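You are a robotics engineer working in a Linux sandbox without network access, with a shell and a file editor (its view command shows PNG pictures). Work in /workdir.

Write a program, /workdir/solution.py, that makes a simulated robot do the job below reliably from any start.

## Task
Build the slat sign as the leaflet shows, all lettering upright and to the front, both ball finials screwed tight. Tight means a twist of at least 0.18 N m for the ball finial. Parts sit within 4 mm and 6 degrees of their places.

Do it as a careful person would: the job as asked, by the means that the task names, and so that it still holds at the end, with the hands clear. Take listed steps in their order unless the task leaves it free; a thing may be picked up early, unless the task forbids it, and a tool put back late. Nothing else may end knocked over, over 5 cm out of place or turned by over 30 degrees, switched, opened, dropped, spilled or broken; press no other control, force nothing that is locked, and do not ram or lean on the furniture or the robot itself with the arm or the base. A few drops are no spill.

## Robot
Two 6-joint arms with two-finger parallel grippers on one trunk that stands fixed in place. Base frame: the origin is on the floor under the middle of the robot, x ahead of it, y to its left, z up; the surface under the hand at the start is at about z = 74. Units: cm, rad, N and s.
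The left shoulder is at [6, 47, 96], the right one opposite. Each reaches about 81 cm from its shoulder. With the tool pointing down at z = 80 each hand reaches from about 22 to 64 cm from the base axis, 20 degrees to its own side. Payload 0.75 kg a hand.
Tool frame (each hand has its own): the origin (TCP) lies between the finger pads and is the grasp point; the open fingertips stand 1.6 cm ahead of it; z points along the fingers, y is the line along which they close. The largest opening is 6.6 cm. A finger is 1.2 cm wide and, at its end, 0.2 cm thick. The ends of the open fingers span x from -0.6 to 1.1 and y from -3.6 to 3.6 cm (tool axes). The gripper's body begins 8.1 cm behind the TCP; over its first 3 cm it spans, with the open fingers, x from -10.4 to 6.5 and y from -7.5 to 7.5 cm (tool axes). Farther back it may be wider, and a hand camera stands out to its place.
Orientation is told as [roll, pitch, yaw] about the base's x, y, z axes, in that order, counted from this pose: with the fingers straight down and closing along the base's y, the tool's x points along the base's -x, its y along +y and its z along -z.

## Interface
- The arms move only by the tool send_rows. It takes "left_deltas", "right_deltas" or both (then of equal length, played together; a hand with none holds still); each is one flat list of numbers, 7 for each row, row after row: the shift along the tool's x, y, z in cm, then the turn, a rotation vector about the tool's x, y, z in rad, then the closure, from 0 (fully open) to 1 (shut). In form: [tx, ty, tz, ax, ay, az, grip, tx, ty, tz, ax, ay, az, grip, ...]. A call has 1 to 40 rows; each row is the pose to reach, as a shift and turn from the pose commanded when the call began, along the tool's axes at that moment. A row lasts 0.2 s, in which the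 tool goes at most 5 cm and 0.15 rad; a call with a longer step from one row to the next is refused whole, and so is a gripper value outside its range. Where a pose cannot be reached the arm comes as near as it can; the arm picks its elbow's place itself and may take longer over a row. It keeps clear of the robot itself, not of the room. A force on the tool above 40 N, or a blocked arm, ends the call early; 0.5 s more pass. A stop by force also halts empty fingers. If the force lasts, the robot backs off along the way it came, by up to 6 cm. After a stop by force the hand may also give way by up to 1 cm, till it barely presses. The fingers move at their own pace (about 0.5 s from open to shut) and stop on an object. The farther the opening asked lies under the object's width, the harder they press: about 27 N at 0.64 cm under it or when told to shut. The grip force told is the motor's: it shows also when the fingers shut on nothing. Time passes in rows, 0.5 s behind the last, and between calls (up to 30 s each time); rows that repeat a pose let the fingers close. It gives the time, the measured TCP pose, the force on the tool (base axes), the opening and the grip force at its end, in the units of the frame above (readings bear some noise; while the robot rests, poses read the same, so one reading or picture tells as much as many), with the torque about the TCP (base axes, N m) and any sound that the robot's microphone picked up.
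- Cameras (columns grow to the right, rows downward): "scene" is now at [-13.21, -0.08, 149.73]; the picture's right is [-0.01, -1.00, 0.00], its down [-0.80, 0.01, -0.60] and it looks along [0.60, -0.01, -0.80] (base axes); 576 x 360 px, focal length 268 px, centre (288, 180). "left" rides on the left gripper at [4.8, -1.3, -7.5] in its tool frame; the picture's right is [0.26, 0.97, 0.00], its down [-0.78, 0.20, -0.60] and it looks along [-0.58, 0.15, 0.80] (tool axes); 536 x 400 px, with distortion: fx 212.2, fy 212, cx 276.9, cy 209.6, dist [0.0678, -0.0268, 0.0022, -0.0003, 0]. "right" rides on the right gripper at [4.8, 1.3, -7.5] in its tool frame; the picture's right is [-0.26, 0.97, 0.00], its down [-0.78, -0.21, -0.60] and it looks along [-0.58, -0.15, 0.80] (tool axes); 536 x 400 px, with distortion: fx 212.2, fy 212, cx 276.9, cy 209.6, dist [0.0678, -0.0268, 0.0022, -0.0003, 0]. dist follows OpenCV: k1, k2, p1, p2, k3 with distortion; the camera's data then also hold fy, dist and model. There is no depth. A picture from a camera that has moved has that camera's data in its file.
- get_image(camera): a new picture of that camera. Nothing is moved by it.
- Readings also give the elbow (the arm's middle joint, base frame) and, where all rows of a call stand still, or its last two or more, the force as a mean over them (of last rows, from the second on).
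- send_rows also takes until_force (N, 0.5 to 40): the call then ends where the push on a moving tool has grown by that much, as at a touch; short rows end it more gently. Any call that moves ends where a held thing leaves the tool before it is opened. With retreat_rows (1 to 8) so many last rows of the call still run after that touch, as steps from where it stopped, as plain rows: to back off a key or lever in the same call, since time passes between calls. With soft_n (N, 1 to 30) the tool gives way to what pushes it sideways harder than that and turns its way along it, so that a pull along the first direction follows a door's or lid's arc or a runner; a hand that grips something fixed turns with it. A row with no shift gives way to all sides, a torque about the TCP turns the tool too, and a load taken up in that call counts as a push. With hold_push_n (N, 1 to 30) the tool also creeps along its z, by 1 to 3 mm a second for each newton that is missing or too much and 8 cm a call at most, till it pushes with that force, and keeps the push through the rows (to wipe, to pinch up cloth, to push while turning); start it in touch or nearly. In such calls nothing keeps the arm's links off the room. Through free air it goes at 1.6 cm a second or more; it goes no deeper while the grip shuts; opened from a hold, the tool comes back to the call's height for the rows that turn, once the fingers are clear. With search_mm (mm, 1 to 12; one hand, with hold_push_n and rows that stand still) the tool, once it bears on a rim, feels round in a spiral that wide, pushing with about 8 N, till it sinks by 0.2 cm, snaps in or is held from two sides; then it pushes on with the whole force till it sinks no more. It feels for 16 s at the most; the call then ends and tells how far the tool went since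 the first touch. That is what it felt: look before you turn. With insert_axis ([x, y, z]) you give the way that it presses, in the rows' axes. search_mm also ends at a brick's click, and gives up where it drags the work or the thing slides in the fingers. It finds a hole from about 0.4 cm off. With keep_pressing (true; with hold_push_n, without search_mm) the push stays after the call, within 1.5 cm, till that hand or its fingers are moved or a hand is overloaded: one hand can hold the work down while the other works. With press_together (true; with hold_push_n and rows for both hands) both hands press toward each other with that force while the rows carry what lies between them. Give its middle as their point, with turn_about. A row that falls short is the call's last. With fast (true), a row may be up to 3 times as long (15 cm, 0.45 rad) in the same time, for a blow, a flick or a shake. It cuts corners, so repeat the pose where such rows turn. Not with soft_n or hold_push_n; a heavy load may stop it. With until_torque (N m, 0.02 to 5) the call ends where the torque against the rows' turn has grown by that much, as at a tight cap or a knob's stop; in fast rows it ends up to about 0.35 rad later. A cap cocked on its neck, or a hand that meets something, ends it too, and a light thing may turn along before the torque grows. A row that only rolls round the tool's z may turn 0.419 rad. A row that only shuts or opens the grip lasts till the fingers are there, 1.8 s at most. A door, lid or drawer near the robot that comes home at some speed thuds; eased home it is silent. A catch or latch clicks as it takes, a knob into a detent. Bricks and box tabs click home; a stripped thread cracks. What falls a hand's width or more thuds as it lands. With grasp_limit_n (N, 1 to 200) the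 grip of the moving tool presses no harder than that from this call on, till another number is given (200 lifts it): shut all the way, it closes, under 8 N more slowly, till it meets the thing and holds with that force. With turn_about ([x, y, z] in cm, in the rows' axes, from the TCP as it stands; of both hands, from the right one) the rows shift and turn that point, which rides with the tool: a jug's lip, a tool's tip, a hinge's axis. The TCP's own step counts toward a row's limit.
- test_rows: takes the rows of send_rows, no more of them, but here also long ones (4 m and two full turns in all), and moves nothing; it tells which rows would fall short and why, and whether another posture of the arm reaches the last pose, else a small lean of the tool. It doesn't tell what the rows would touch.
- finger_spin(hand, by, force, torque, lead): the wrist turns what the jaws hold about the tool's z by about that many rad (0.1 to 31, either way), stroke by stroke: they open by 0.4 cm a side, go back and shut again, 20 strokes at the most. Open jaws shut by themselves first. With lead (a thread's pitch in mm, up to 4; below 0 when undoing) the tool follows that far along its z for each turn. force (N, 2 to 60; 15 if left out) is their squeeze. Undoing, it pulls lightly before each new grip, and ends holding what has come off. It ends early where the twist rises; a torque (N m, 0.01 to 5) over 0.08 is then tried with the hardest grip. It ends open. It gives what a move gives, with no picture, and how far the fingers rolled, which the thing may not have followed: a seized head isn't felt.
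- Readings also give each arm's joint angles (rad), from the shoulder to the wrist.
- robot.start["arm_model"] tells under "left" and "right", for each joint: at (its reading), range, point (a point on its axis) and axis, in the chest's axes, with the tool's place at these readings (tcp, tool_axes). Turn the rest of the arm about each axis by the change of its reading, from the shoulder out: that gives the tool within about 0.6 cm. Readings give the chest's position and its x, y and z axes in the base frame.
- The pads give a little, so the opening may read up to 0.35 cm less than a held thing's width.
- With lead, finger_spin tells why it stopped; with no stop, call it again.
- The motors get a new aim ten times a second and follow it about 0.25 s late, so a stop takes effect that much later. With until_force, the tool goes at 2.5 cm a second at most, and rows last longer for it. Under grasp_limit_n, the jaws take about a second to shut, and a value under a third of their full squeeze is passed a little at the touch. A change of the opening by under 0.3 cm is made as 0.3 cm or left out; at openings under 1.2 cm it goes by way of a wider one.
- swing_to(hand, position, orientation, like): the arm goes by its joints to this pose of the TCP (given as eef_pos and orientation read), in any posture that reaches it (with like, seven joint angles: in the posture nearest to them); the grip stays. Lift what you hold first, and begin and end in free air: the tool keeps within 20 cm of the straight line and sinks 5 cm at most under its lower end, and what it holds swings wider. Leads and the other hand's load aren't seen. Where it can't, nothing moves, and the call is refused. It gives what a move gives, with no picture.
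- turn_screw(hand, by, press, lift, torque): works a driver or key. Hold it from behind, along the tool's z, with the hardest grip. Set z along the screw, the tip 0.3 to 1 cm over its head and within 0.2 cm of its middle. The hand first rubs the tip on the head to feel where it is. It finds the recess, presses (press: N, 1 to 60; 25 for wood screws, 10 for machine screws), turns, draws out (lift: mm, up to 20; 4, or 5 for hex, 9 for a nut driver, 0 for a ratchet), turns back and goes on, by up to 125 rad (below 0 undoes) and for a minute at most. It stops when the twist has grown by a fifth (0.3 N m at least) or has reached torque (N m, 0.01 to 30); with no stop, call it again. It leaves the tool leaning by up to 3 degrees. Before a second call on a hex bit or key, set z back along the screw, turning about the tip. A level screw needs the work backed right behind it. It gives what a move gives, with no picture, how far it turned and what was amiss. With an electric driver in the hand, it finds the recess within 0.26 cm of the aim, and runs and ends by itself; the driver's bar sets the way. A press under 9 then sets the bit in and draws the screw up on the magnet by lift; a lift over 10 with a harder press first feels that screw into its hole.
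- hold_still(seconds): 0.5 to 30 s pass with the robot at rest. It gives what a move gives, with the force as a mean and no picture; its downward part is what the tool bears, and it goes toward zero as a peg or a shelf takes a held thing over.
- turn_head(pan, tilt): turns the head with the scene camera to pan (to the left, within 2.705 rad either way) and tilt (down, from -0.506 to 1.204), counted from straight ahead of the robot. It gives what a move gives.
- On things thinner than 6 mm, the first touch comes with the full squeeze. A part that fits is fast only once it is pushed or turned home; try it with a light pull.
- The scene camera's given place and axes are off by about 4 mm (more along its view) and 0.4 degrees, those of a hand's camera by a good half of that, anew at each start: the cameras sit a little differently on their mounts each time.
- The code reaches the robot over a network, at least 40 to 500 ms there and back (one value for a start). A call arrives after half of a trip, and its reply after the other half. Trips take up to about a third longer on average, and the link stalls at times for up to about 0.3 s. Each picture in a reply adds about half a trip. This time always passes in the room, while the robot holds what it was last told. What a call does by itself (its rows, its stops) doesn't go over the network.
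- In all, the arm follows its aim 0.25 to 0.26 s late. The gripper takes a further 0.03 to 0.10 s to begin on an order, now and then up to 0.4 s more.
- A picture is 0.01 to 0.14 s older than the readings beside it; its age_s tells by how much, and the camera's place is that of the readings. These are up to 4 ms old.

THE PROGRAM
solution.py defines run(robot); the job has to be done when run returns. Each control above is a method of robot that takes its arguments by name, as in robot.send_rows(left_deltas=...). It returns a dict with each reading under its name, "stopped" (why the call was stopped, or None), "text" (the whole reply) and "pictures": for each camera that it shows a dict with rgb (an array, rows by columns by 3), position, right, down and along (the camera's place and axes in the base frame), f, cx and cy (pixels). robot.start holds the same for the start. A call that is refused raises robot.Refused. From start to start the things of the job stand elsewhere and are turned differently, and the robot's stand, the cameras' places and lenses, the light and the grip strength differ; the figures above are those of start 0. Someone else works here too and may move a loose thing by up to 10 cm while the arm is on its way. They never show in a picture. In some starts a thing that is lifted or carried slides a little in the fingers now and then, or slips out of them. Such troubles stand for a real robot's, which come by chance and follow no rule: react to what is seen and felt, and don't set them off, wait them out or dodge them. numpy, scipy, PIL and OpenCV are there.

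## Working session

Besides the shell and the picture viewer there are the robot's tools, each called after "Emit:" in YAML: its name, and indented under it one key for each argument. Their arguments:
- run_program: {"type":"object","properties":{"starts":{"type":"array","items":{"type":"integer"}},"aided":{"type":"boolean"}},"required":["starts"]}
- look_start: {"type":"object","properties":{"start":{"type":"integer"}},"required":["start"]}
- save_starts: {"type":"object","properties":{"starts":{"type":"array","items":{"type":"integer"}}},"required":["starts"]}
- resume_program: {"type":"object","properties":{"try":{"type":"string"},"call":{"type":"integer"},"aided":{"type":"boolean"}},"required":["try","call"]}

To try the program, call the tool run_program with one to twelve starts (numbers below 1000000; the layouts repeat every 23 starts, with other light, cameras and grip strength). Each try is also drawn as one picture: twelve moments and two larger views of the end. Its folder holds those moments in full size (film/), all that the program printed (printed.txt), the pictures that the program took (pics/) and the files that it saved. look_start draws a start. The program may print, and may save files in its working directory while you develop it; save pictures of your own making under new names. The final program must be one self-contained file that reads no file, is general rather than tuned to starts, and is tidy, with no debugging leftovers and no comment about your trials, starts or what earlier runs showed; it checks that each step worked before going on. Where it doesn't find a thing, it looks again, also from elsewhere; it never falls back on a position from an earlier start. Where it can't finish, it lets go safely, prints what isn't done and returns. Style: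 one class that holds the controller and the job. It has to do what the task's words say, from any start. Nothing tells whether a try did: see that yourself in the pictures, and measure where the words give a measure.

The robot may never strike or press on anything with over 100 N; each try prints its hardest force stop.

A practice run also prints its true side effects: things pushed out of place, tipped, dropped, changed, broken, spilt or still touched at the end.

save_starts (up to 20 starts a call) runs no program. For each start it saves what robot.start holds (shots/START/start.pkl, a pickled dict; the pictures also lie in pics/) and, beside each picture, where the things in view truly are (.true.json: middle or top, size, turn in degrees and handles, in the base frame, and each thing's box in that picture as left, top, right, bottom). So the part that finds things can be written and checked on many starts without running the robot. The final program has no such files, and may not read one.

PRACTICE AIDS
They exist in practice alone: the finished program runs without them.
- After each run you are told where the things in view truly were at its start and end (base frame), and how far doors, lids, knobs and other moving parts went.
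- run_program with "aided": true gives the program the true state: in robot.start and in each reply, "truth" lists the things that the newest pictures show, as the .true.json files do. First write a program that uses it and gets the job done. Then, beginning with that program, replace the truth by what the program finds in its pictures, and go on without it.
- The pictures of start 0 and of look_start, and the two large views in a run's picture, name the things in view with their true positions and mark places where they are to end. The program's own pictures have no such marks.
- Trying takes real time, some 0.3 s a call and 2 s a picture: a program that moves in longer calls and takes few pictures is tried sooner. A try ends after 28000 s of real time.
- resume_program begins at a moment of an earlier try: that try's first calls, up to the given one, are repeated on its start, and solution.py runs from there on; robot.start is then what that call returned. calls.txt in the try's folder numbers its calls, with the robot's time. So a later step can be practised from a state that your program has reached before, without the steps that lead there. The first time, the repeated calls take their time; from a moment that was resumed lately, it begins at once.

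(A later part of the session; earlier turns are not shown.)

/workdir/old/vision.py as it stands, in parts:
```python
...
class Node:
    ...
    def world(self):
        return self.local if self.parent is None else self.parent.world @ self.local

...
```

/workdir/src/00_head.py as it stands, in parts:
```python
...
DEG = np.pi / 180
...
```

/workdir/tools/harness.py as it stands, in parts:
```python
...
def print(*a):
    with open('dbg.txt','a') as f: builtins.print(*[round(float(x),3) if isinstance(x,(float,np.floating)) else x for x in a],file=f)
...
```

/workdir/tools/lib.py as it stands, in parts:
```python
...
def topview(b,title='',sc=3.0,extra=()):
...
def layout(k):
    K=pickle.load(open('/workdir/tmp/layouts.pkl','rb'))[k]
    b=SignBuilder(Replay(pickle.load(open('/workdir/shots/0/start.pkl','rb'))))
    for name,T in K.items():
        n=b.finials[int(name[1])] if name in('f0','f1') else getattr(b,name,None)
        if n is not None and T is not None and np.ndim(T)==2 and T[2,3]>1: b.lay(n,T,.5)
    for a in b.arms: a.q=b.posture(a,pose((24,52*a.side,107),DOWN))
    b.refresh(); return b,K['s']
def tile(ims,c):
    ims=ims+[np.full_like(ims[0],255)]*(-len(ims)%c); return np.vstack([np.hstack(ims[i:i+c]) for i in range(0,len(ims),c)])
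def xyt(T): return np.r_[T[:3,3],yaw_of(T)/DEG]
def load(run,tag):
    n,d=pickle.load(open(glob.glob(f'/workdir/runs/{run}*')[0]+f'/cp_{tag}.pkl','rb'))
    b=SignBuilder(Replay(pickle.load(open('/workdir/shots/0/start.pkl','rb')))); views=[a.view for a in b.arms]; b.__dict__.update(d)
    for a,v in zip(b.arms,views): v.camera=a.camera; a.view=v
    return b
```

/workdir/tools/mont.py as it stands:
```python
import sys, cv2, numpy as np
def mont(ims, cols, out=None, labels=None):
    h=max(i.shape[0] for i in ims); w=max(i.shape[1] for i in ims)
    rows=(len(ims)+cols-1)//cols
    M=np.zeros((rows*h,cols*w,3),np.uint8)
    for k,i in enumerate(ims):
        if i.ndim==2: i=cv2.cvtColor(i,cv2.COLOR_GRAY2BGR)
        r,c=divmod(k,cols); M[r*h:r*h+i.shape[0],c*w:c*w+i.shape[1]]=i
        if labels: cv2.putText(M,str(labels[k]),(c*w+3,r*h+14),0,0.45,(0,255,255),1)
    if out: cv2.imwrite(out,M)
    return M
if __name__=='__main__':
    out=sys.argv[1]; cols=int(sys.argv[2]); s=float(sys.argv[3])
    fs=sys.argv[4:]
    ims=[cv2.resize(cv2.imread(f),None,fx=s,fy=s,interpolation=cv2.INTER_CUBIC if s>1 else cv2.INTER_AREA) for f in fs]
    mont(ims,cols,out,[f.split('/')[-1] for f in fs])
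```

```bash
cd /workdir && cat src/60_haul.py src/70_job.py; cat tools/harness.py tools/res.sh tools/dbg.sh tools/build.py tmp/x3.py
```

```text
    # ----------------------------------------------------------------------- hauling the foot

    def chart(self):
        """Works out what it costs to haul the foot to a good site, from each place and by each hole."""
        counts = 35, 33, 49
        places = CHART_CORNER + CHART_CELL * np.stack(grid(*map(np.arange, counts)), 1)
        frames = upright(*places.T[:2], TABLE, places[:, 2])
        others = self.things(but=[self.table, self.foot, *self.left.body, *self.right.body])
        floor = np.stack(grid(np.arange(0, 90, 0.5), np.arange(-45, 45, 0.5), TABLE + 1.3), 1)
        free = np.minimum(gaps(floor, others), gaps(floor - Z, others)).reshape(180, 180)
        rim = np.stack(grid(np.linspace(-11.5, 11.5, 13), np.linspace(-4.25, 4.25, 5), 0), 1)
        rim = rim[(np.abs(rim[:, 0]) > 11) | (np.abs(rim[:, 1]) > 4)]
        room = map_coordinates(free, (2 * apply(frames, rim) + 90 * Y).T[:2], order=1, mode="nearest")
        crowding = 4 * np.maximum(2 - room.min(0).reshape(counts), 0) ** 2
        holes = apply(frames, np.outer([-1, 1], POST_X * X))
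        spans = np.min([length((holes - arm.base.world[:3, 3])[..., :2]).T for arm in self.arms], 0)
        tolls = 1 + crowding + 0.3 * np.maximum(spans - 64, 0).reshape(2, *counts) ** 2
        values = [np.minimum(unrest(places).reshape(counts) + crowding, 500)] * 2
        for k in [0, 1] * 45:
            ends, risks = hauled(places[:, None], 2 * k - 1, HAULS[:12])
            onward = (charted(tolls[k] + values[k], ends) + risks).min(1).reshape(counts)
            values[k] = np.minimum(values[k], onward)
            values[1 - k] = np.minimum(values[1 - k], values[k] + tolls[k] + 4)
        return SimpleNamespace(crowding=crowding, tolls=tolls, values=values)

    def next_haul(self, chart, pinned, slack):
        """The hole to draw next and the places that the foot is to pass, or None if it may stay."""
        start = np.r_[self.foot.world[:2, 3], yaw_of(self.foot.world)][None]
        steps = np.stack(grid(HAULS[:-1], HAULS, HAULS))
        least, best = (unrest(start) + charted(chart.crowding, start))[0] - slack, None
        for k, hole in enumerate((-1, 1)):
            places, costs = [start], (hole != pinned) * (charted(chart.tolls[k], start) + 4)
            for step in steps:
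                ends, risks = hauled(places[-1], hole, step)
                costs = costs + (charted(chart.tolls[k], ends) + risks - 0.3) * np.abs(step) / 3
                places.append(ends)
            costs += np.minimum(charted(chart.values[k], ends),
                                unrest(ends) + charted(chart.crowding, ends))
            costs += 0.3 * np.abs(np.diff(steps, axis=0)).sum(0) / 3
            if costs.min() < least:
                x, y, yaw = np.array([at[costs.argmin()] for at in places[1:3]]).T
                least, best = costs.min(), (hole, upright(x, y, TABLE, yaw))
        return best

    def pin(self, arm, foot, hole, spin):
        """The tool's poses with its shut fingertips in a hole of the foot, from corner to corner."""
        tips = (foot @ shift(hole * POST_X, 0, FOOT_HEIGHT - 0.55))[..., :3, 3]
        out = (tips - arm.base.world[:3, 3]) * (1, 1, 0)
        lean = np.arcsin(np.clip((length(out) - 56) / 22, 0, 0.8))
        return (pose(tips, rot(np.cross(unit(out), Z) * lean[..., None]))
                @ leaning(yaw_of(foot) + spin, 0) @ pose(0.15 * X - TIP))

    def hook(self, hole, way):
        """Sets shut fingertips into a hole of the foot; returns the arm and its spin if they are in."""
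        foot, spins, options = self.foot, (np.arange(4) + 0.5) * np.pi / 2, {}
        for arm in self.arms:
            tools = self.pin(arm, np.array([foot.world, *way]), hole, spins[:, None])
            paths = self.posture(arm, shift(z=1.2) @ tools)
            costs = 8 * paths[:, -1, 1] + np.abs(paths[:, -1, 5])
            for i, cost in self.choose(arm, paths, costs, enough=0.3, width=0, ignore=[
                    foot, *arm.other.body]).items():
                options[cost] = arm, spins[i]
        require(options, "no hand reaches the foot")
        arm, spin = options[min(options)]
        if not self.come_near(arm, foot, lambda: self.pin(arm, foot.world, hole, spin), 0):
            return None
        goal = self.pin(arm, foot.world, hole, spin)
        self.settle(arm, arm.hand, shift(z=1) @ goal, [TIP], 0.08)
        self.slide(arm, -Z, free=False)
        self.press(arm, -PIN_PRESS * Z)
        if self.look(arm, [foot]) and self.is_hooked(arm, hole):
            return arm, spin
        return self.unhook(arm)

    def is_hooked(self, arm, hole):
        tip = apply(inv(self.foot.world) @ arm.hand.world, TIP) - (hole * POST_X, 0, FOOT_HEIGHT)
        return length(tip[:2]) < 0.8 and tip[2] < -0.05

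    def unhook(self, arm):
        self.press(arm, 0 * Z)
        self.slide(arm, 3 * Z, pace=1)

    def haul_foot(self):
        """The foot is too wide to grip. It is drawn to the site by its holes, one at a time."""
        foot, chart, hooked, pinned, friction = self.foot, self.chart(), None, 0, 10.0
        for count in range(45):
            hole, way = self.next_haul(chart, pinned if hooked else 0, 2 + 0.3 * count) or (0, None)
            if hooked:
                arm, spin = hooked
                path = hole == pinned and self.posture(arm, self.pin(arm, way, hole, spin))
                if hole != pinned or not self.choose(arm, path[None], 0, ignore=[foot]):
                    hooked = self.unhook(arm)
            if not hole:
                return
            if not hooked:
                hooked, pinned = self.hook(hole, way), hole
                continue
            start, goal = apply(np.array([foot.world, way[-1]]), [hole * POST_X * X])[:, 0]
            self.follow(arm, path, 0.7, friction * unit(goal - start) - PIN_PRESS * Z)
            step = (apply(arm.hand.world, TIP) - start) * (1, 1, 0)
            friction = np.clip(friction + 3 * (goal - start - step) @ unit(goal - start), 3, 20)
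            place = np.r_[foot.world[:2, 3], yaw_of(foot.world)]
            for _ in range(4):
                place, _ = hauled(place, hole, (step[0] + 1j * step[1]) / 4)
            self.lay(foot, upright(*place[:2], TABLE, place[2]), 0.7)
            print('haul', hole, arm.name, goal - start, step, friction, xyt(foot.world))
            if not (self.look(arm, [foot]) and self.is_hooked(arm, hole)):
                hooked = self.unhook(arm)
                self.seek(foot)
            print('   ', xyt(foot.world), apply(inv(self.foot.world) @ arm.hand.world, TIP), self.reply[arm.name + '_ft_force'])
        raise RuntimeError("the foot did not get to the site")

    # ---------------------------------------------------------------------- fitting the parts

    def vantage(self, arm, part, supports, points):
        """The posture in which an arm's camera best shows how these points of a part lie to its supports."""
        places = apply(part.world, points)
        aim, heading, lean, spin, distance = grid(
            np.arange(len(places) + 1), np.arange(0, 360, 20) * DEG, np.arange(40, 90, 15) * DEG,
            np.arange(4) * np.pi / 2, [14, 18, 23])
        sights = pose(np.r_[places, [places.mean(0)]][aim]) @ leaning(heading, lean, spin)
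        postures = self.posture(arm, sights @ shift(z=-distance) @ turn(Y, 12 * DEG)
                                @ pose(-arm.lens[:3, 3]))
        costs = 0.1 * distance + 0.5 * np.abs(postures[:, [3, 5]]).sum(1) + 3 * self.random.random(len(aim))
        options = list(self.choose(arm, postures[:, None], costs, need=1.2, enough=2, count=30))
        require(options, f"no camera gets a view of the {part.name}")
        nearest = [min(supports, key=lambda node: gaps(place, [node])) for place in places]
        misses = np.concatenate([np.c_[np.eye(3), np.cross(place, np.eye(3))][:2]
                                 @ (self.motion(part) - self.motion(support))
                                 for place, support in zip(places, nearest)])
        q, cov, nodes, doubts = arm.q, self.cov.copy(), [part, *supports], []
        for node in (arm.hand, arm.other.hand):
            self.loosen(node, WOBBLE)
        for arm.q in postures[options]:
            self.refresh()
            marks = marks_of(arm.view, nodes, self.blockers())
            rows = np.zeros((0, len(cov)))
            if len(marks.owner):
                motions = np.array([self.motion(node) for node in nodes]) - self.motion(arm.camera)
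                rows = np.einsum("nk,nka,nam->nm", marks.normals, trace(arm.view, marks)[1],
                                 motions[marks.owner], optimize=True)
                shown = np.bincount(marks.owner, marks.weights)
                rows *= np.sqrt(marks.weights / (1 + shown / 60)[marks.owner])[:, None]
            across = misses @ self.cov @ rows.T
            doubts.append(np.trace(misses @ self.cov @ misses.T - across @ np.linalg.solve(
                np.eye(len(rows)) + rows @ self.cov @ rows.T, across.T)))
        arm.q, self.cov = q, cov
        self.refresh()
        print('vantage', np.sqrt(np.sort(doubts)[[0, len(doubts) // 2]] / len(places)) * 10, [v[options[np.argmin(doubts)]] for v in (aim, heading / DEG, lean / DEG, spin / DEG, distance)])
        return postures[options[np.argmin(doubts)]]

    def misses(self, part, joint, frame):
        """How far the points of a part that count lie from their places at a frame, in its axes."""
        return apply(inv(frame) @ part.world, joint.points) - joint.points

    def watch(self, arm, part, joint):
        """Looks at a part and its supports; tells whether they show as expected."""
        for post in self.posts:
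            if among(post, joint.supports):
                self.loosen(post, [0, 0, 0, 0.002, 0.002, 0])
        seen = self.look(arm, [part, *joint.supports])
        print('#', self.robot.n(), 'seen', len(seen), self.misses(part, joint, joint.seat() @ joint.way).round(2).tolist(), self.doubt(part, joint.supports[0])[:3] * 10)
        return among(part, seen) and len(seen) > 1

    def enter(self, arm, part, joint):
        """Lines a part up over its entry while the other hand's camera watches, and starts it in."""
        def entry():
            return joint.seat() @ shift(z=joint.depth) @ joint.way

        def over():
            return entry() @ shift(z=joint.over) @ joint.tilt

        goal = self.posture(arm, shift(z=1.2) @ over() @ inv(part.world) @ arm.hand.world)
        require(self.travel(arm, goal), f"there is no way to the place of the {part.name}")
        self.loosen(arm.grasp, SLIP)
        self.loosen(self.foot, [0.15, 0.15, 0, 0, 0, 0.01])
        self.watch(arm, part, joint)
        self.grip(arm.other, OPEN)
        for attempt in range(6):
            if attempt % 2 == 0:
                self.travel(arm.other, self.vantage(arm.other, part, joint.supports, joint.points))
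            self.watch(arm.other, part, joint)
            for _ in range(4):
                print('   settle', self.settle(arm, part, over(), joint.points, 0.7 * joint.play, 0.015))
                self.watch(arm.other, part, joint)
                if length(self.misses(part, joint, over())[:, :2]).max() < joint.play:
                    break
            for point in joint.path:
                middle = apply(part.world, joint.points).mean(0)
                goal = apply(entry() @ pose(point) @ joint.tilt, joint.points).mean(0)
                print('   path', self.slide(arm, goal - middle, middle, 0.25, free=False), self.reply[arm.name + '_ft_force'])
            self.loosen(arm.grasp, SLIP)
            seen = self.watch(arm.other, part, joint)
            depths = -self.misses(part, joint, entry())[:, 2]
            print('in', depths)
            if seen and depths.min() > 0.45:
                return True
            self.slide(arm, (joint.over + 0.3 + max(depths.max(), 0) - joint.path[-1][2] * 0.3) * Z, free=False)
        return False

    def mount(self, parts, joint):
        """Takes one of these parts and sets it in its place."""
        for _ in range(4):
            drops = joint.ways[:, 2, 3]
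            arm, part, hold, k = self.plan(parts, joint.seat() @ joint.ways, 3 * drops,
                                           joint.depth + joint.over + 1.5 - drops)
            print('plan', part.name, arm.name, hold, twist(part.holds.held[hold, 2] @ pose(TIP)), joint.ways[k, 2, 3], self.cost)
            if self.take(arm, part, hold):
                break
        joint.way = pose(axes=joint.ways[k, :3, :3])
        require(self.enter(arm, part, joint), 'no entry')
        self.finish(arm, part, hold, joint, drops[k])
        self.built.append(part)
        save(self, f'{len(self.built)}')

    def finish(self, arm, part, hold, joint, drop):
        goal = joint.seat() @ joint.way @ shift(z=drop)
        if joint.over > STUD:
            self.park(arm.other)
            self.steer(arm, shift(z=0.4) @ goal @ inv(part.world) @ arm.hand.world)
        middle = apply(part.world, joint.points).mean(0)
        step = apply(goal, joint.points).mean(0) - middle
        print('down', self.slide(arm, step * Z, middle, 0.3, free=False), self.reply[arm.name + '_ft_force'], self.misses(part, joint, goal).round(2).tolist())
        if joint.push:
            print('push', self.press(arm, -joint.push * Z, middle), self.reply[arm.name + '_ft_force'], self.press(arm, -2 * Z, middle))
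        if among(part, self.finials):
            self.screw(arm, part)
        self.put(part, inv(joint.parent.world) @ joint.seat() @ joint.way, joint.sigma, joint.parent)
        self.let_go(arm, part, hold)
        self.travel(arm, self.vantage(arm, part, joint.supports, joint.points))
        self.watch(arm, part, joint)
        print('after', twist(inv(joint.seat() @ joint.way) @ part.world) * np.repeat([1, 1 / DEG], 3))

    def screw(self, arm, part):
        pass

    def gate(self, height):
        """The frame midway between the two posts, at this height over the foot."""
        left, right = sorted((apply(post.world, height * Z) for post in self.posts),
                             key=lambda point: point @ self.foot.world[:3, 0])
        return upright(*(left + right) / 2, np.arctan2(*(right - left)[1::-1]))

    def steps(self):
        """The leaflet's steps, each as the parts that will do and the joint that takes one of them."""
        def joint(parent, seat, depth, points, play, sigma, **extra):
            return SimpleNamespace(**{
                "parent": parent, "seat": seat, "depth": depth, "points": np.array(points, float),
                "play": play, "sigma": sigma, "supports": [parent], "ways": np.eye(4)[None], "push": 0,
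                "over": 0.4, "tilt": np.eye(4), "path": [-Z], **extra})

        foot, rail, flips = self.foot, self.rail, turn(Z, [0, np.pi])
        for x, yaw in ((POST_X, np.pi), (-POST_X, 0)):
            yield self.posts, joint(
                foot, lambda: foot.world @ upright(x, 0, FOOT_HEIGHT, yaw), TENON, [-TENON * Z], 0.06,
                [0.03, 0.03, 0.05, 0.01, 0.01, 0.02], push=12)
        level, drops = 0.0, shift(z=np.arange(0.2, 10, 0.7))
        for slat in self.slats:
            for parts, height, ways in ((self.spacers, SPACER_HEIGHT, np.concatenate(drops[:, None] @ flips)),
                                        ([slat], SLAT_HEIGHT, drops)):
                yield parts, joint(
                    foot, lambda: self.gate(POST_HEIGHT) @ shift(z=level - POST_HEIGHT), POST_HEIGHT - level,
                    [-8.4 * X, 8.4 * X], 0.12, [0.1, 0.1, 0.2, 0.015, 0.015, 0.004], supports=self.posts,
                    ways=ways, over=STUD + 0.4, tilt=shift(8.4) @ turn(Y, 4 * DEG) @ shift(-8.4),
                    path=[(0, 0, 0.8), (-0.33, 0, -0.4), (0.25, 0, -0.7), (0.2, 0, -2.1)])
                level += height
        yield [rail], joint(foot, lambda: self.gate(POST_HEIGHT), STUD, [-POST_X * X, POST_X * X], 0.08,
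                            [0.1, 0.1, 0.1, 0.01, 0.005, 0.008], supports=self.posts, ways=flips, push=8)
        for post in self.posts:
            yield self.finials, joint(
                post, lambda: post.world @ shift(z=POST_HEIGHT + RAIL_HEIGHT), STUD - RAIL_HEIGHT,
                [0 * Z], 0.06, [0.05, 0.05, 0.2, 0.01, 0.01, 0], supports=[post, rail],
                ways=turn(Z, np.arange(8) * np.pi / 4))
        for star, x in zip(self.stars, (-STAR_PITCH, 0, STAR_PITCH)):
            yield [star], joint(
                rail, lambda: self.front(rail) @ shift(x, 0, RAIL_HEIGHT), 1.1, [-1.1 * Z], 0.05,
                [0.03, 0.03, 0.1, 0.02, 0.02, 0.04], push=10)

    def front(self, part):
        """The frame of a part that is the same both ways round, turned to face as the foot does."""
        return part.world @ turn(Z, np.pi * (part.world[:3, 0] @ self.foot.world[:3, 0] < 0))

    def assemble(self, stop=99):
        for k, (parts, joint) in enumerate(self.steps()):
            if len(self.built) <= k < stop:
                self.mount([part for part in parts if not among(part, self.built)], joint)
import pickle, time, traceback, os, glob
np.set_printoptions(precision=2, suppress=True, linewidth=200)
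import builtins
def print(*a):
    with open('dbg.txt','a') as f: builtins.print(*[round(float(x),3) if isinstance(x,(float,np.floating)) else x for x in a],file=f)
class Recorder:
    def __init__(s, robot):
        s.robot=robot; s.start=robot.start; s.Refused=robot.Refused; s.log=[('start',{},robot.start)]; s.truth={}; s.base=0
    def __getattr__(s, name):
        f=getattr(s.robot,name)
        def call(**kw):
            try: r=f(**kw)
            except s.Refused as e:
                s.log.append((name,kw,'REFUSED '+str(e))); print('#',s.n(),name,'REFUSED',e); raise
            c=dict(r)
            if r.get('pictures'): c['pictures']={k:{**p,'rgb':cv2.imencode('.png',np.asarray(p['rgb']))[1]} for k,p in r['pictures'].items()}
            s.log.append((name,kw,c))
            if r.get('truth'): s.truth=r['truth']
            if r.get('stopped'): print('#',s.n(),name,'STOPPED',r['stopped'])
            extra=[l for l in r.get('text','').split('\n') if l and 'allow a turn' not in l and not l.startswith(('clock','left_','right_','chest','head pan','taken'))]
            if extra: print('#',s.n(),name,' | '.join(extra)[:400])
            return r
        return call
    def n(s): return s.base+len(s.log)-1
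def state(b):
    d={k:v for k,v in b.__dict__.items() if k not in('robot','view','reply') and not callable(v)}
    for a in b.arms: a.view.rgb=a.view.image=a.view.oriented=a.view.tints=None
    return d
def save(b,tag):
    pickle.dump((b.robot.n(),state(b)),open(f'cp_{tag}.pkl','wb')); print('== checkpoint',tag,'call',b.robot.n(),'cpu',round(time.process_time()))
def load(robot,run,tag):
    n,d=pickle.load(open(f'/workdir/runs/{run}/cp_{tag}.pkl','rb'))
    b=SignBuilder(SimpleNamespace(start=pickle.load(open('/workdir/shots/0/start.pkl','rb'))))
    views=[a.view for a in b.arms]; fresh=b.nodes; b.__dict__.update(d); b.robot=robot; robot.base=n
    for a,v in zip(b.arms,views):
        if a.view is None: a.view=v; v.camera=a.camera
    for old,new in zip(b.nodes,fresh):
        old.shape=new.shape; old.probes=new.probes
        for k,v in new.__dict__.items():
            if k=='holds' or not hasattr(old,k): setattr(old,k,v)
    return b
def trace_views(b):
    """Saves an overlay of each hand picture after the fit."""
    inner=b.observe
    def observe(view,nodes,search=True):
        out=inner(view,nodes,search); s=2
        im=cv2.resize(view.rgb[:,:,::-1].astype(np.uint8),None,fx=s,fy=s,interpolation=cv2.INTER_CUBIC)
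        nodes=[n for n in nodes if len(n.shape.edges)]
        m=marks_of(view,nodes,b.blockers()) if nodes else None
        if m is not None and len(m.owner):
            for p,o in zip(trace(view,m)[0],m.owner): cv2.circle(im,tuple((((p+.5)*s-.5)*16).astype(int)),6,(255,255,0) if among(nodes[o],out) else (255,0,255),-1,cv2.LINE_AA,4)
        cv2.imwrite(f'v{b.robot.n():04d}.jpg',im,[cv2.IMWRITE_JPEG_QUALITY,88])
        return out
    b.observe=observe
def run(robot):
    r=robot if getattr(robot,'replay',False) is True else Recorder(robot); t0=time.process_time()
    try: main(r)
    except Exception: print(traceback.format_exc()[-1200:]); builtins.print(traceback.format_exc()[-200:])
    finally:
        print('calls',r.n(),'cpu',round(time.process_time()-t0))
        if r is not robot: pickle.dump(r.log,open('log.pkl','wb'))
def tru(robot,name,k=0):
    t=[t for t in robot.truth if t['name']==name] if robot.truth else []
    return (t[k]['centre'],t[k].get('yaw')) if len(t)>k else None
def xyt(T): return np.r_[T[:3,3],yaw_of(T)/DEG]
#!/bin/bash
# res.sh RUN TAG "python statements"  -> builds solution.py that resumes from that checkpoint
cd /workdir; d=$(basename $(ls -d runs/$1* | head -1))
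printf "def main(robot):\n    b=load(robot,'$d','$2'); trace_views(b)\n    $3\n" > tmp/xr.py
python tools/build.py tmp/xr.py >/dev/null; echo $d $(grep "checkpoint $2 " runs/$d/dbg.txt runs/$d/printed.txt -h)
#!/bin/bash
cd /workdir; d=$(ls -d runs/${1}* | tail -1); echo $d; sed 's/np.float64//g; s/np.int64//g; s/  */ /g; s/\[ /[/g; s/ \]/]/g; s/-0\. /0 /g' $d/dbg.txt | cut -c1-${W:-220}
import sys,glob
src=''.join(open(f).read() for f in sorted(glob.glob('/workdir/src/*.py')))
if len(sys.argv)>1: src+='\n\n'+open('/workdir/tools/harness.py').read()+'\n\n'+open(sys.argv[1]).read()
open('/workdir/solution.py','w').write(src)
compile(src,'solution','exec'); print(len(src.splitlines()),'lines')
def main(robot):
    b=SignBuilder(robot); trace_views(b)
    b.survey(); save(b,'survey')
    b.clear_way(); save(b,'clear')
    b.haul_foot(); save(b,'haul'); print(xyt(b.foot.world))
```

```bash
cd /workdir && ls runs | tail -8 && ls runs/025_start0 | head -30 && tools/dbg.sh 025 | tail -60 && cat tools/lib.py tmp/site.py
```

```text
018_start24
019_start0
020_start0
021_start0
022_start0
023_start0
024_start0
025_start0
calls.txt
cp_3.pkl
cp_4.pkl
cp_5.pkl
cp_6.pkl
cp_7.pkl
cp_8.pkl
cp_9.pkl
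dbg.txt
film
film.png
log.pkl
pics
printed.txt
solution.py
v0230.jpg
v0232.jpg
v0238.jpg
v0241.jpg
v0245.jpg
v0247.jpg
v0252.jpg
v0260.jpg
v0264.jpg
v0266.jpg
v0273.jpg
v0275.jpg
v0279.jpg
v0286.jpg
v0291.jpg
 path [0.03 -0.03 -0.12] [4.5, -11.6, 2.3]
 path [0.01 0.04 -0.12] [4.5, -10.1, 1.6]
 path [0.05 -0.04 -0.08] [-4.2, 9.6, -2.4]
 path [0.05 0.02 0.13] [3.6, -7.8, 1.4]
# 438 seen 3 [[0.19, -0.11, 9.3], [0.16, -0.0, 8.29]] [1. 0.83 0.73]
in [1.2 2.21]
down [-0.04 0.1 -0.22] [0.9, -0.9, 2.0] [[0.17, 0.07, 0.2], [0.17, 0.01, 0.24]]
vantage [1.17 1.33] [(2), (260.0), (40.0), (270.0), (23)]
# 446 seen 3 [[-0.04, 0.04, -0.04], [-0.04, 0.02, -0.07]] [1.05 0.52 1.7]
after [-0.04 0.03 -0.05 -0.18 0.1 -0.07]
== checkpoint 8 call 446 cpu 27
plan spacer right 110 [0. 0. 0.15 0. 3.14 0.] 0.2 0.6
take spacer right short [0 0.07 0.07] width 0.68
 held 1 0.68 [0.25 0.01 1.64 0.01 -0.01 0.]
# 459 seen 1 [[-0.06, 0.01, 12.87], [-0.1, 0.07, 11.65]] [2.84 1.89 1.76]
vantage [1.41 1.83] [(2), (0.0), (85.0), (180.0), (14)]
# 463 seen 3 [[-0.05, 0.06, 12.77], [-0.09, 0.11, 11.57]] [0.75 1.09 0.37]
 settle 0.019
# 466 seen 3 [[0.02, 0.01, 11.71], [-0.02, -0.0, 10.62]] [0.71 1.09 0.31]
 path [0.03 0.02 0.15] [3.6, 7.0, 0.9]
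 path [-0.04 -0.07 -0.15] [1.2, 0.8, 2.2]
 path [-0.01 -0.02 0.24] [2.7, 8.5, 0.8]
 path [-0.05 -0.04 -0.08] [2.7, 5.7, 1.4]
# 471 seen 3 [[0.18, 0.13, 6.64], [0.14, -0.05, 5.46]] [1.72 1.2 0.48]
in [0.96 2.14]
down [0. 0.03 0.04] [0.2, -2.1, 1.1] [[0.09, -0.11, -0.02], [0.09, -0.13, -0.06]]
vantage [1.21 1.43] [(1), (80.0), (40.0), (90.0), (18)]
# 479 seen 3 [[0.03, -0.02, -0.03], [0.03, 0.01, -0.02]] [1.1 0.54 1.88]
after [0.03 -0.01 -0.03 0.01 -0.01 0.12]
== checkpoint 9 call 479 cpu 32
plan yellow slat left 123 [0. 0. 1.7 3.14 0 0.] 0.2 0.875
take yellow slat left short [-0.03 -0.05 0.02] width 0.68
 held 1 0.68 [0.25 0.02 1.67 -0.01 0 0.]
r)
 ~~~~^^^
 File "solution.py", line 1762, in main
 b.assemble(13)
 ~~~~~~~~~~^^^^
 File "solution.py", line 1690, in assemble
 self.mount([part for part in parts if not among(part, self.built)], joint)
 ~~~~~~~~~~^^^^^^^^^^^^^^^^^^^^^^^^^^^^^^^^^^^^^^^^^^^^^^^^^^^^^^^^^^^^^^^^
 File "solution.py", line 1616, in mount
 require(self.enter(arm, part, joint), 'no entry')
 ~~~~~~~~~~^^^^^^^^^^^^^^^^^^
 File "solution.py", line 1579, in enter
 require(self.travel(arm, goal), f"there is no way to the place of the {part.name}")
 ~~~~~~~~~~~^^^^^^^^^^^
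 File "solution.py", line 1231, in travel
 return way is not None and self.follow(arm, way[1:])
 ~~~~~~~~~~~^^^^^^^^^^^^^^
 File "solution.py", line 1157, in follow
 done = self.send(arm, self.aims(arm, path[1:], heading, force))
 File "solution.py", line 1119, in send
 require(leeway(joints_for(arm.side, aims)).min() > -0.07, "a move is out of reach")
 ~~~~~~~^^^^^^^^^^^^^^^^^^^^^^^^^^^^^^^^^^^^^^^^^^^^^^^^^^^^^^^^^^^^^^^^^^^^^^^^^^^^
 File "solution.py", line 67, in require
 raise RuntimeError(trouble)
RuntimeError: a move is out of reach

calls 490 cpu 32
import sys,pickle,json,glob,time,os; sys.path.insert(0,'/workdir/tools')
from mont import mont
exec(compile(''.join(open(f).read() for f in sorted(glob.glob('/workdir/src/*.py'))),'solution','exec'))
np.set_printoptions(precision=2,suppress=True,linewidth=200)
def survey(s):
    return pickle.load(open(glob.glob(f'/workdir/runs/00[89]_start{s}')[0]+'/log.pkl','rb'))
def truthpose(t): return upright(t['centre'][0],t['centre'][1],t['foot_top_z'][0],t['yaw']*DEG)
class Replay:
    def __init__(s,start): s.start=start; s.pic=None
    def get_image(s,camera): return {'pictures':{camera:s.pic}}
def overlay(b,v,nodes,s=2,crop=None,flip=False,col=(255,255,0)):
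    im=cv2.resize(v.rgb[:,:,::-1].astype(np.uint8),None,fx=s,fy=s,interpolation=cv2.INTER_CUBIC)
    nodes=[n for n in nodes if len(n.shape.edges) and all(l.known for l in lineage(n))]
    m=marks_of(v,nodes,b.blockers())
    if len(m.owner):
        for p in trace(v,m)[0]: cv2.circle(im,tuple((((p+.5)*s-.5)*16).astype(int)),6,col,-1,cv2.LINE_AA,4)
    if crop is not None:
        x0,y0,x1,y1=[int(c*s) for c in crop]; im=im[max(y0,0):y1,max(x0,0):x1]
    return im[::-1,::-1].copy() if flip else im
def wire(b,v,nodes,im,s=1,col=(0,255,0)):
    for n in nodes:
        P=n.shape.points
        for k in range(0,len(P)-7,8):
            B=apply(n.world,P[k:k+8])
            for i,j in [(0,1),(0,2),(0,4),(1,3),(1,5),(2,3),(2,6),(3,7),(4,5),(4,6),(5,7),(6,7)]:
                px,ok=project(v,np.linspace(B[i],B[j],30))
                for a,c,o in zip(px,px[1:],ok&np.roll(ok,-1)):
                    if o: cv2.line(im,tuple((((a+.5)*s-.5)*16).astype(int)),tuple((((c+.5)*s-.5)*16).astype(int)),col,1,cv2.LINE_AA,4)
    return im
def from_survey(s):
    L=survey(s); st=dict(L[0]['last']); s0=pickle.load(open('/workdir/shots/0/start.pkl','rb'))
    R=Replay(s0); b=SignBuilder(R); b.read(L[0]['last']); R.pic=L[0]['pic']
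    return b,b.picture(),L[0]['reply']['truth']

def topview(b,title='',sc=3.0,extra=()):
    im=np.full((int(72*sc),int(104*sc),3),255,np.uint8)
    P=lambda p:np.c_[(50-p[:,1])*sc,(84-p[:,0])*sc].astype(np.int32)
    for sd in(1,-1): cv2.circle(im,tuple(P(np.array([[6,47*sd]]))[0]),int(55*sc),(220,220,220))
    cv2.line(im,*map(tuple,P(np.array([[18.5,60],[18.5,-60]]))),(0,0,0))
    for n in b.things(but=[b.table,b.platform,b.surroundings,*b.left.body,*b.right.body]):
        col={'foot':(0,60,140),'cross rail':(0,160,220),'finial':(255,0,255)}.get(n.name,(120,120,120))
        cv2.polylines(im,[cv2.convexHull(P(apply(n.world,n.shape.points)))],True,col,1,cv2.LINE_AA)
    cv2.line(im,*map(tuple,P(apply(b.foot.world,[[-7,-4.3,0],[7,-4.3,0]]))),(0,0,255),2)
    for T in extra: cv2.polylines(im,[cv2.convexHull(P(apply(T,b.foot.shape.points)))],True,(0,180,0),1,cv2.LINE_AA); cv2.line(im,*map(tuple,P(apply(T,[[-7,-4.3,0],[7,-4.3,0]]))),(0,100,0),1)
    cv2.putText(im,str(title),(2,12),0,.45,(0,0,0)); return im
def layout(k):
    K=pickle.load(open('/workdir/tmp/layouts.pkl','rb'))[k]
    b=SignBuilder(Replay(pickle.load(open('/workdir/shots/0/start.pkl','rb'))))
    for name,T in K.items():
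        n=b.finials[int(name[1])] if name in('f0','f1') else getattr(b,name,None)
        if n is not None and T is not None and np.ndim(T)==2 and T[2,3]>1: b.lay(n,T,.5)
    for a in b.arms: a.q=b.posture(a,pose((24,52*a.side,107),DOWN))
    b.refresh(); return b,K['s']
def tile(ims,c):
    ims=ims+[np.full_like(ims[0],255)]*(-len(ims)%c); return np.vstack([np.hstack(ims[i:i+c]) for i in range(0,len(ims),c)])
def xyt(T): return np.r_[T[:3,3],yaw_of(T)/DEG]
def load(run,tag):
    n,d=pickle.load(open(glob.glob(f'/workdir/runs/{run}*')[0]+f'/cp_{tag}.pkl','rb'))
    b=SignBuilder(Replay(pickle.load(open('/workdir/shots/0/start.pkl','rb')))); views=[a.view for a in b.arms]; b.__dict__.update(d)
    for a,v in zip(b.arms,views): v.camera=a.camera; a.view=v
    return b
import sys; sys.path.insert(0,'tools')
from lib import *
import lib
for site in [(30,0,-92),(28.4,-2.8,-88),(25,-3,-90)]:
    b,s=layout(int(sys.argv[1])); b.lay(b.foot,upright(site[0],site[1],TABLE,site[2]*DEG),.1)
    b.lay(b.rail,upright(26,-35,TABLE,np.pi/2),.1); b.lay(b.finials[0],upright(26,33,TABLE,0),.1); b.lay(b.finials[1],upright(33,-46,TABLE,0),.1)
    out=[]; t=time.time()
    for parts,j in b.steps():
        parts=[p for p in parts if not among(p,b.built)]
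        try:
            arm,part,hold,k=b.plan(parts,j.seat()@j.ways,3*j.ways[:,2,3],j.depth+j.clear+2-j.ways[:,2,3])
            H=part.holds.held[hold,2]; out.append(f"{part.name[-4:]}{arm.name[0].upper()}{b.cost-3*j.ways[k,2,3]:.0f}/{np.arccos(-H[2,2])/DEG:.0f}x{apply(H,TIP)[0]:.1f}"+(f"d{j.ways[k,2,3]:.1f}" if j.ways[k,2,3]>.3 else ''))
        except RuntimeError as e: part=parts[0]; k=0; out.append(part.name[-4:]+'FAIL')
        b.put(part,inv(j.parent.world)@j.seat()@pose(axes=j.ways[k,:3,:3]),0,j.parent); b.refresh(); b.built.append(part)
    print(site,round(time.time()-t),' '.join(out),flush=True)
```

View /workdir/runs/025_start0/film.png

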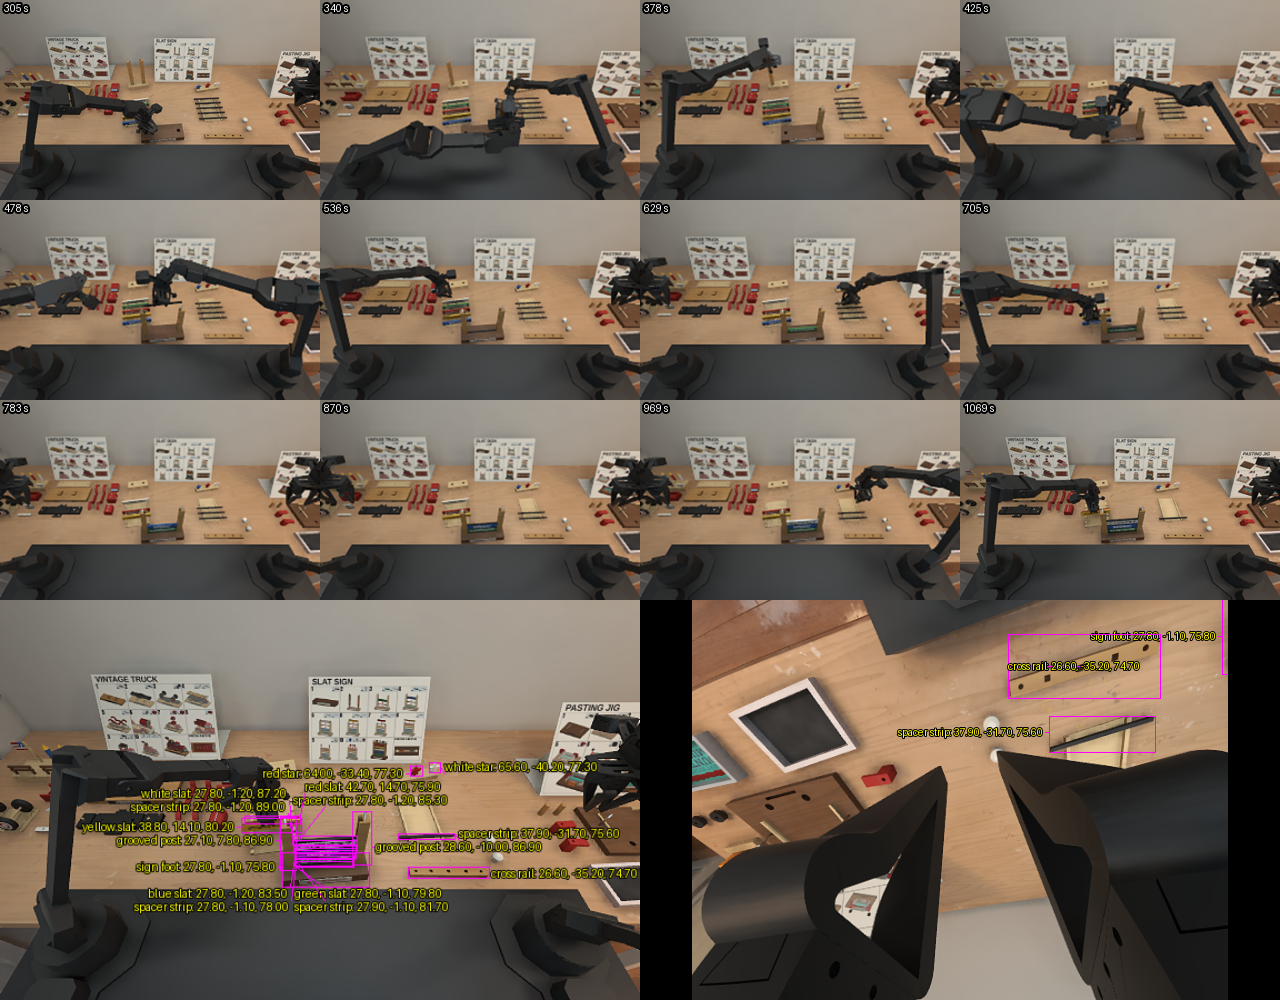

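```bash
cd /workdir && cat runs/025_start0/printed.txt | cut -c1-400 | head -20; cat > tmp/q1.py <<'E'
import sys; sys.path.insert(0,'tools')
from lib import *
b=load('025','9')
print(xyt(b.foot.world), [xyt(f.world) for f in b.finials], xyt(b.rail.world))
for a in b.arms: print(a.name,a.offsets/DEG,a.base.world[:3,3], a.drag.T*1000)
E
python tmp/q1.py
```

```text
    ~~~~~~~^^^^^^^^^^^^^^^^^^^^^^^^^^^^^^^^^^^^^^^^^^^^^^^^^^^^^^^^^^^^^^^^^^^^^^^^^^^^
  File "solution.py", line 67, in require
    raise RuntimeError(trouble)
RuntimeError: a move is out of reach

[ 27.69  -0.94  74.   -84.58] [array([ 30.8 , -49.89,  74.  ,  -0.55]), array([ 36.77, -49.83,  74.  , 179.75])] [ 26.81 -35.16  74.    89.93]
left [-0.51  0.3  -0.19  0.24  0.23  1.65] [ 5.59 47.05 96.09] [[-0.86  6.31 -0.26  1.5  -0.45  0.8 ]
 [ 5.65 11.69  8.51  4.    1.54  4.43]]
right [-0.66 -0.03 -0.42  3.26 -0.27  0.69] [  5.88 -47.45  95.94] [[-0.25 -1.42  3.62  0.65 -0.72  1.47]
 [ 5.87 10.99  5.74  2.44  1.5   6.52]]
```

```bash
cd /workdir && cat > tmp/q2.py <<'E'
import sys; sys.path.insert(0,'tools')
from lib import *
ims=[]
for k in range(23):
    b,s=layout(k); ims.append(topview(b,s,sc=2.6))
cv2.imwrite('tmp/tops.png',tile(ims,6))
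E
python tmp/q2.py
```

```text
(no output)
```

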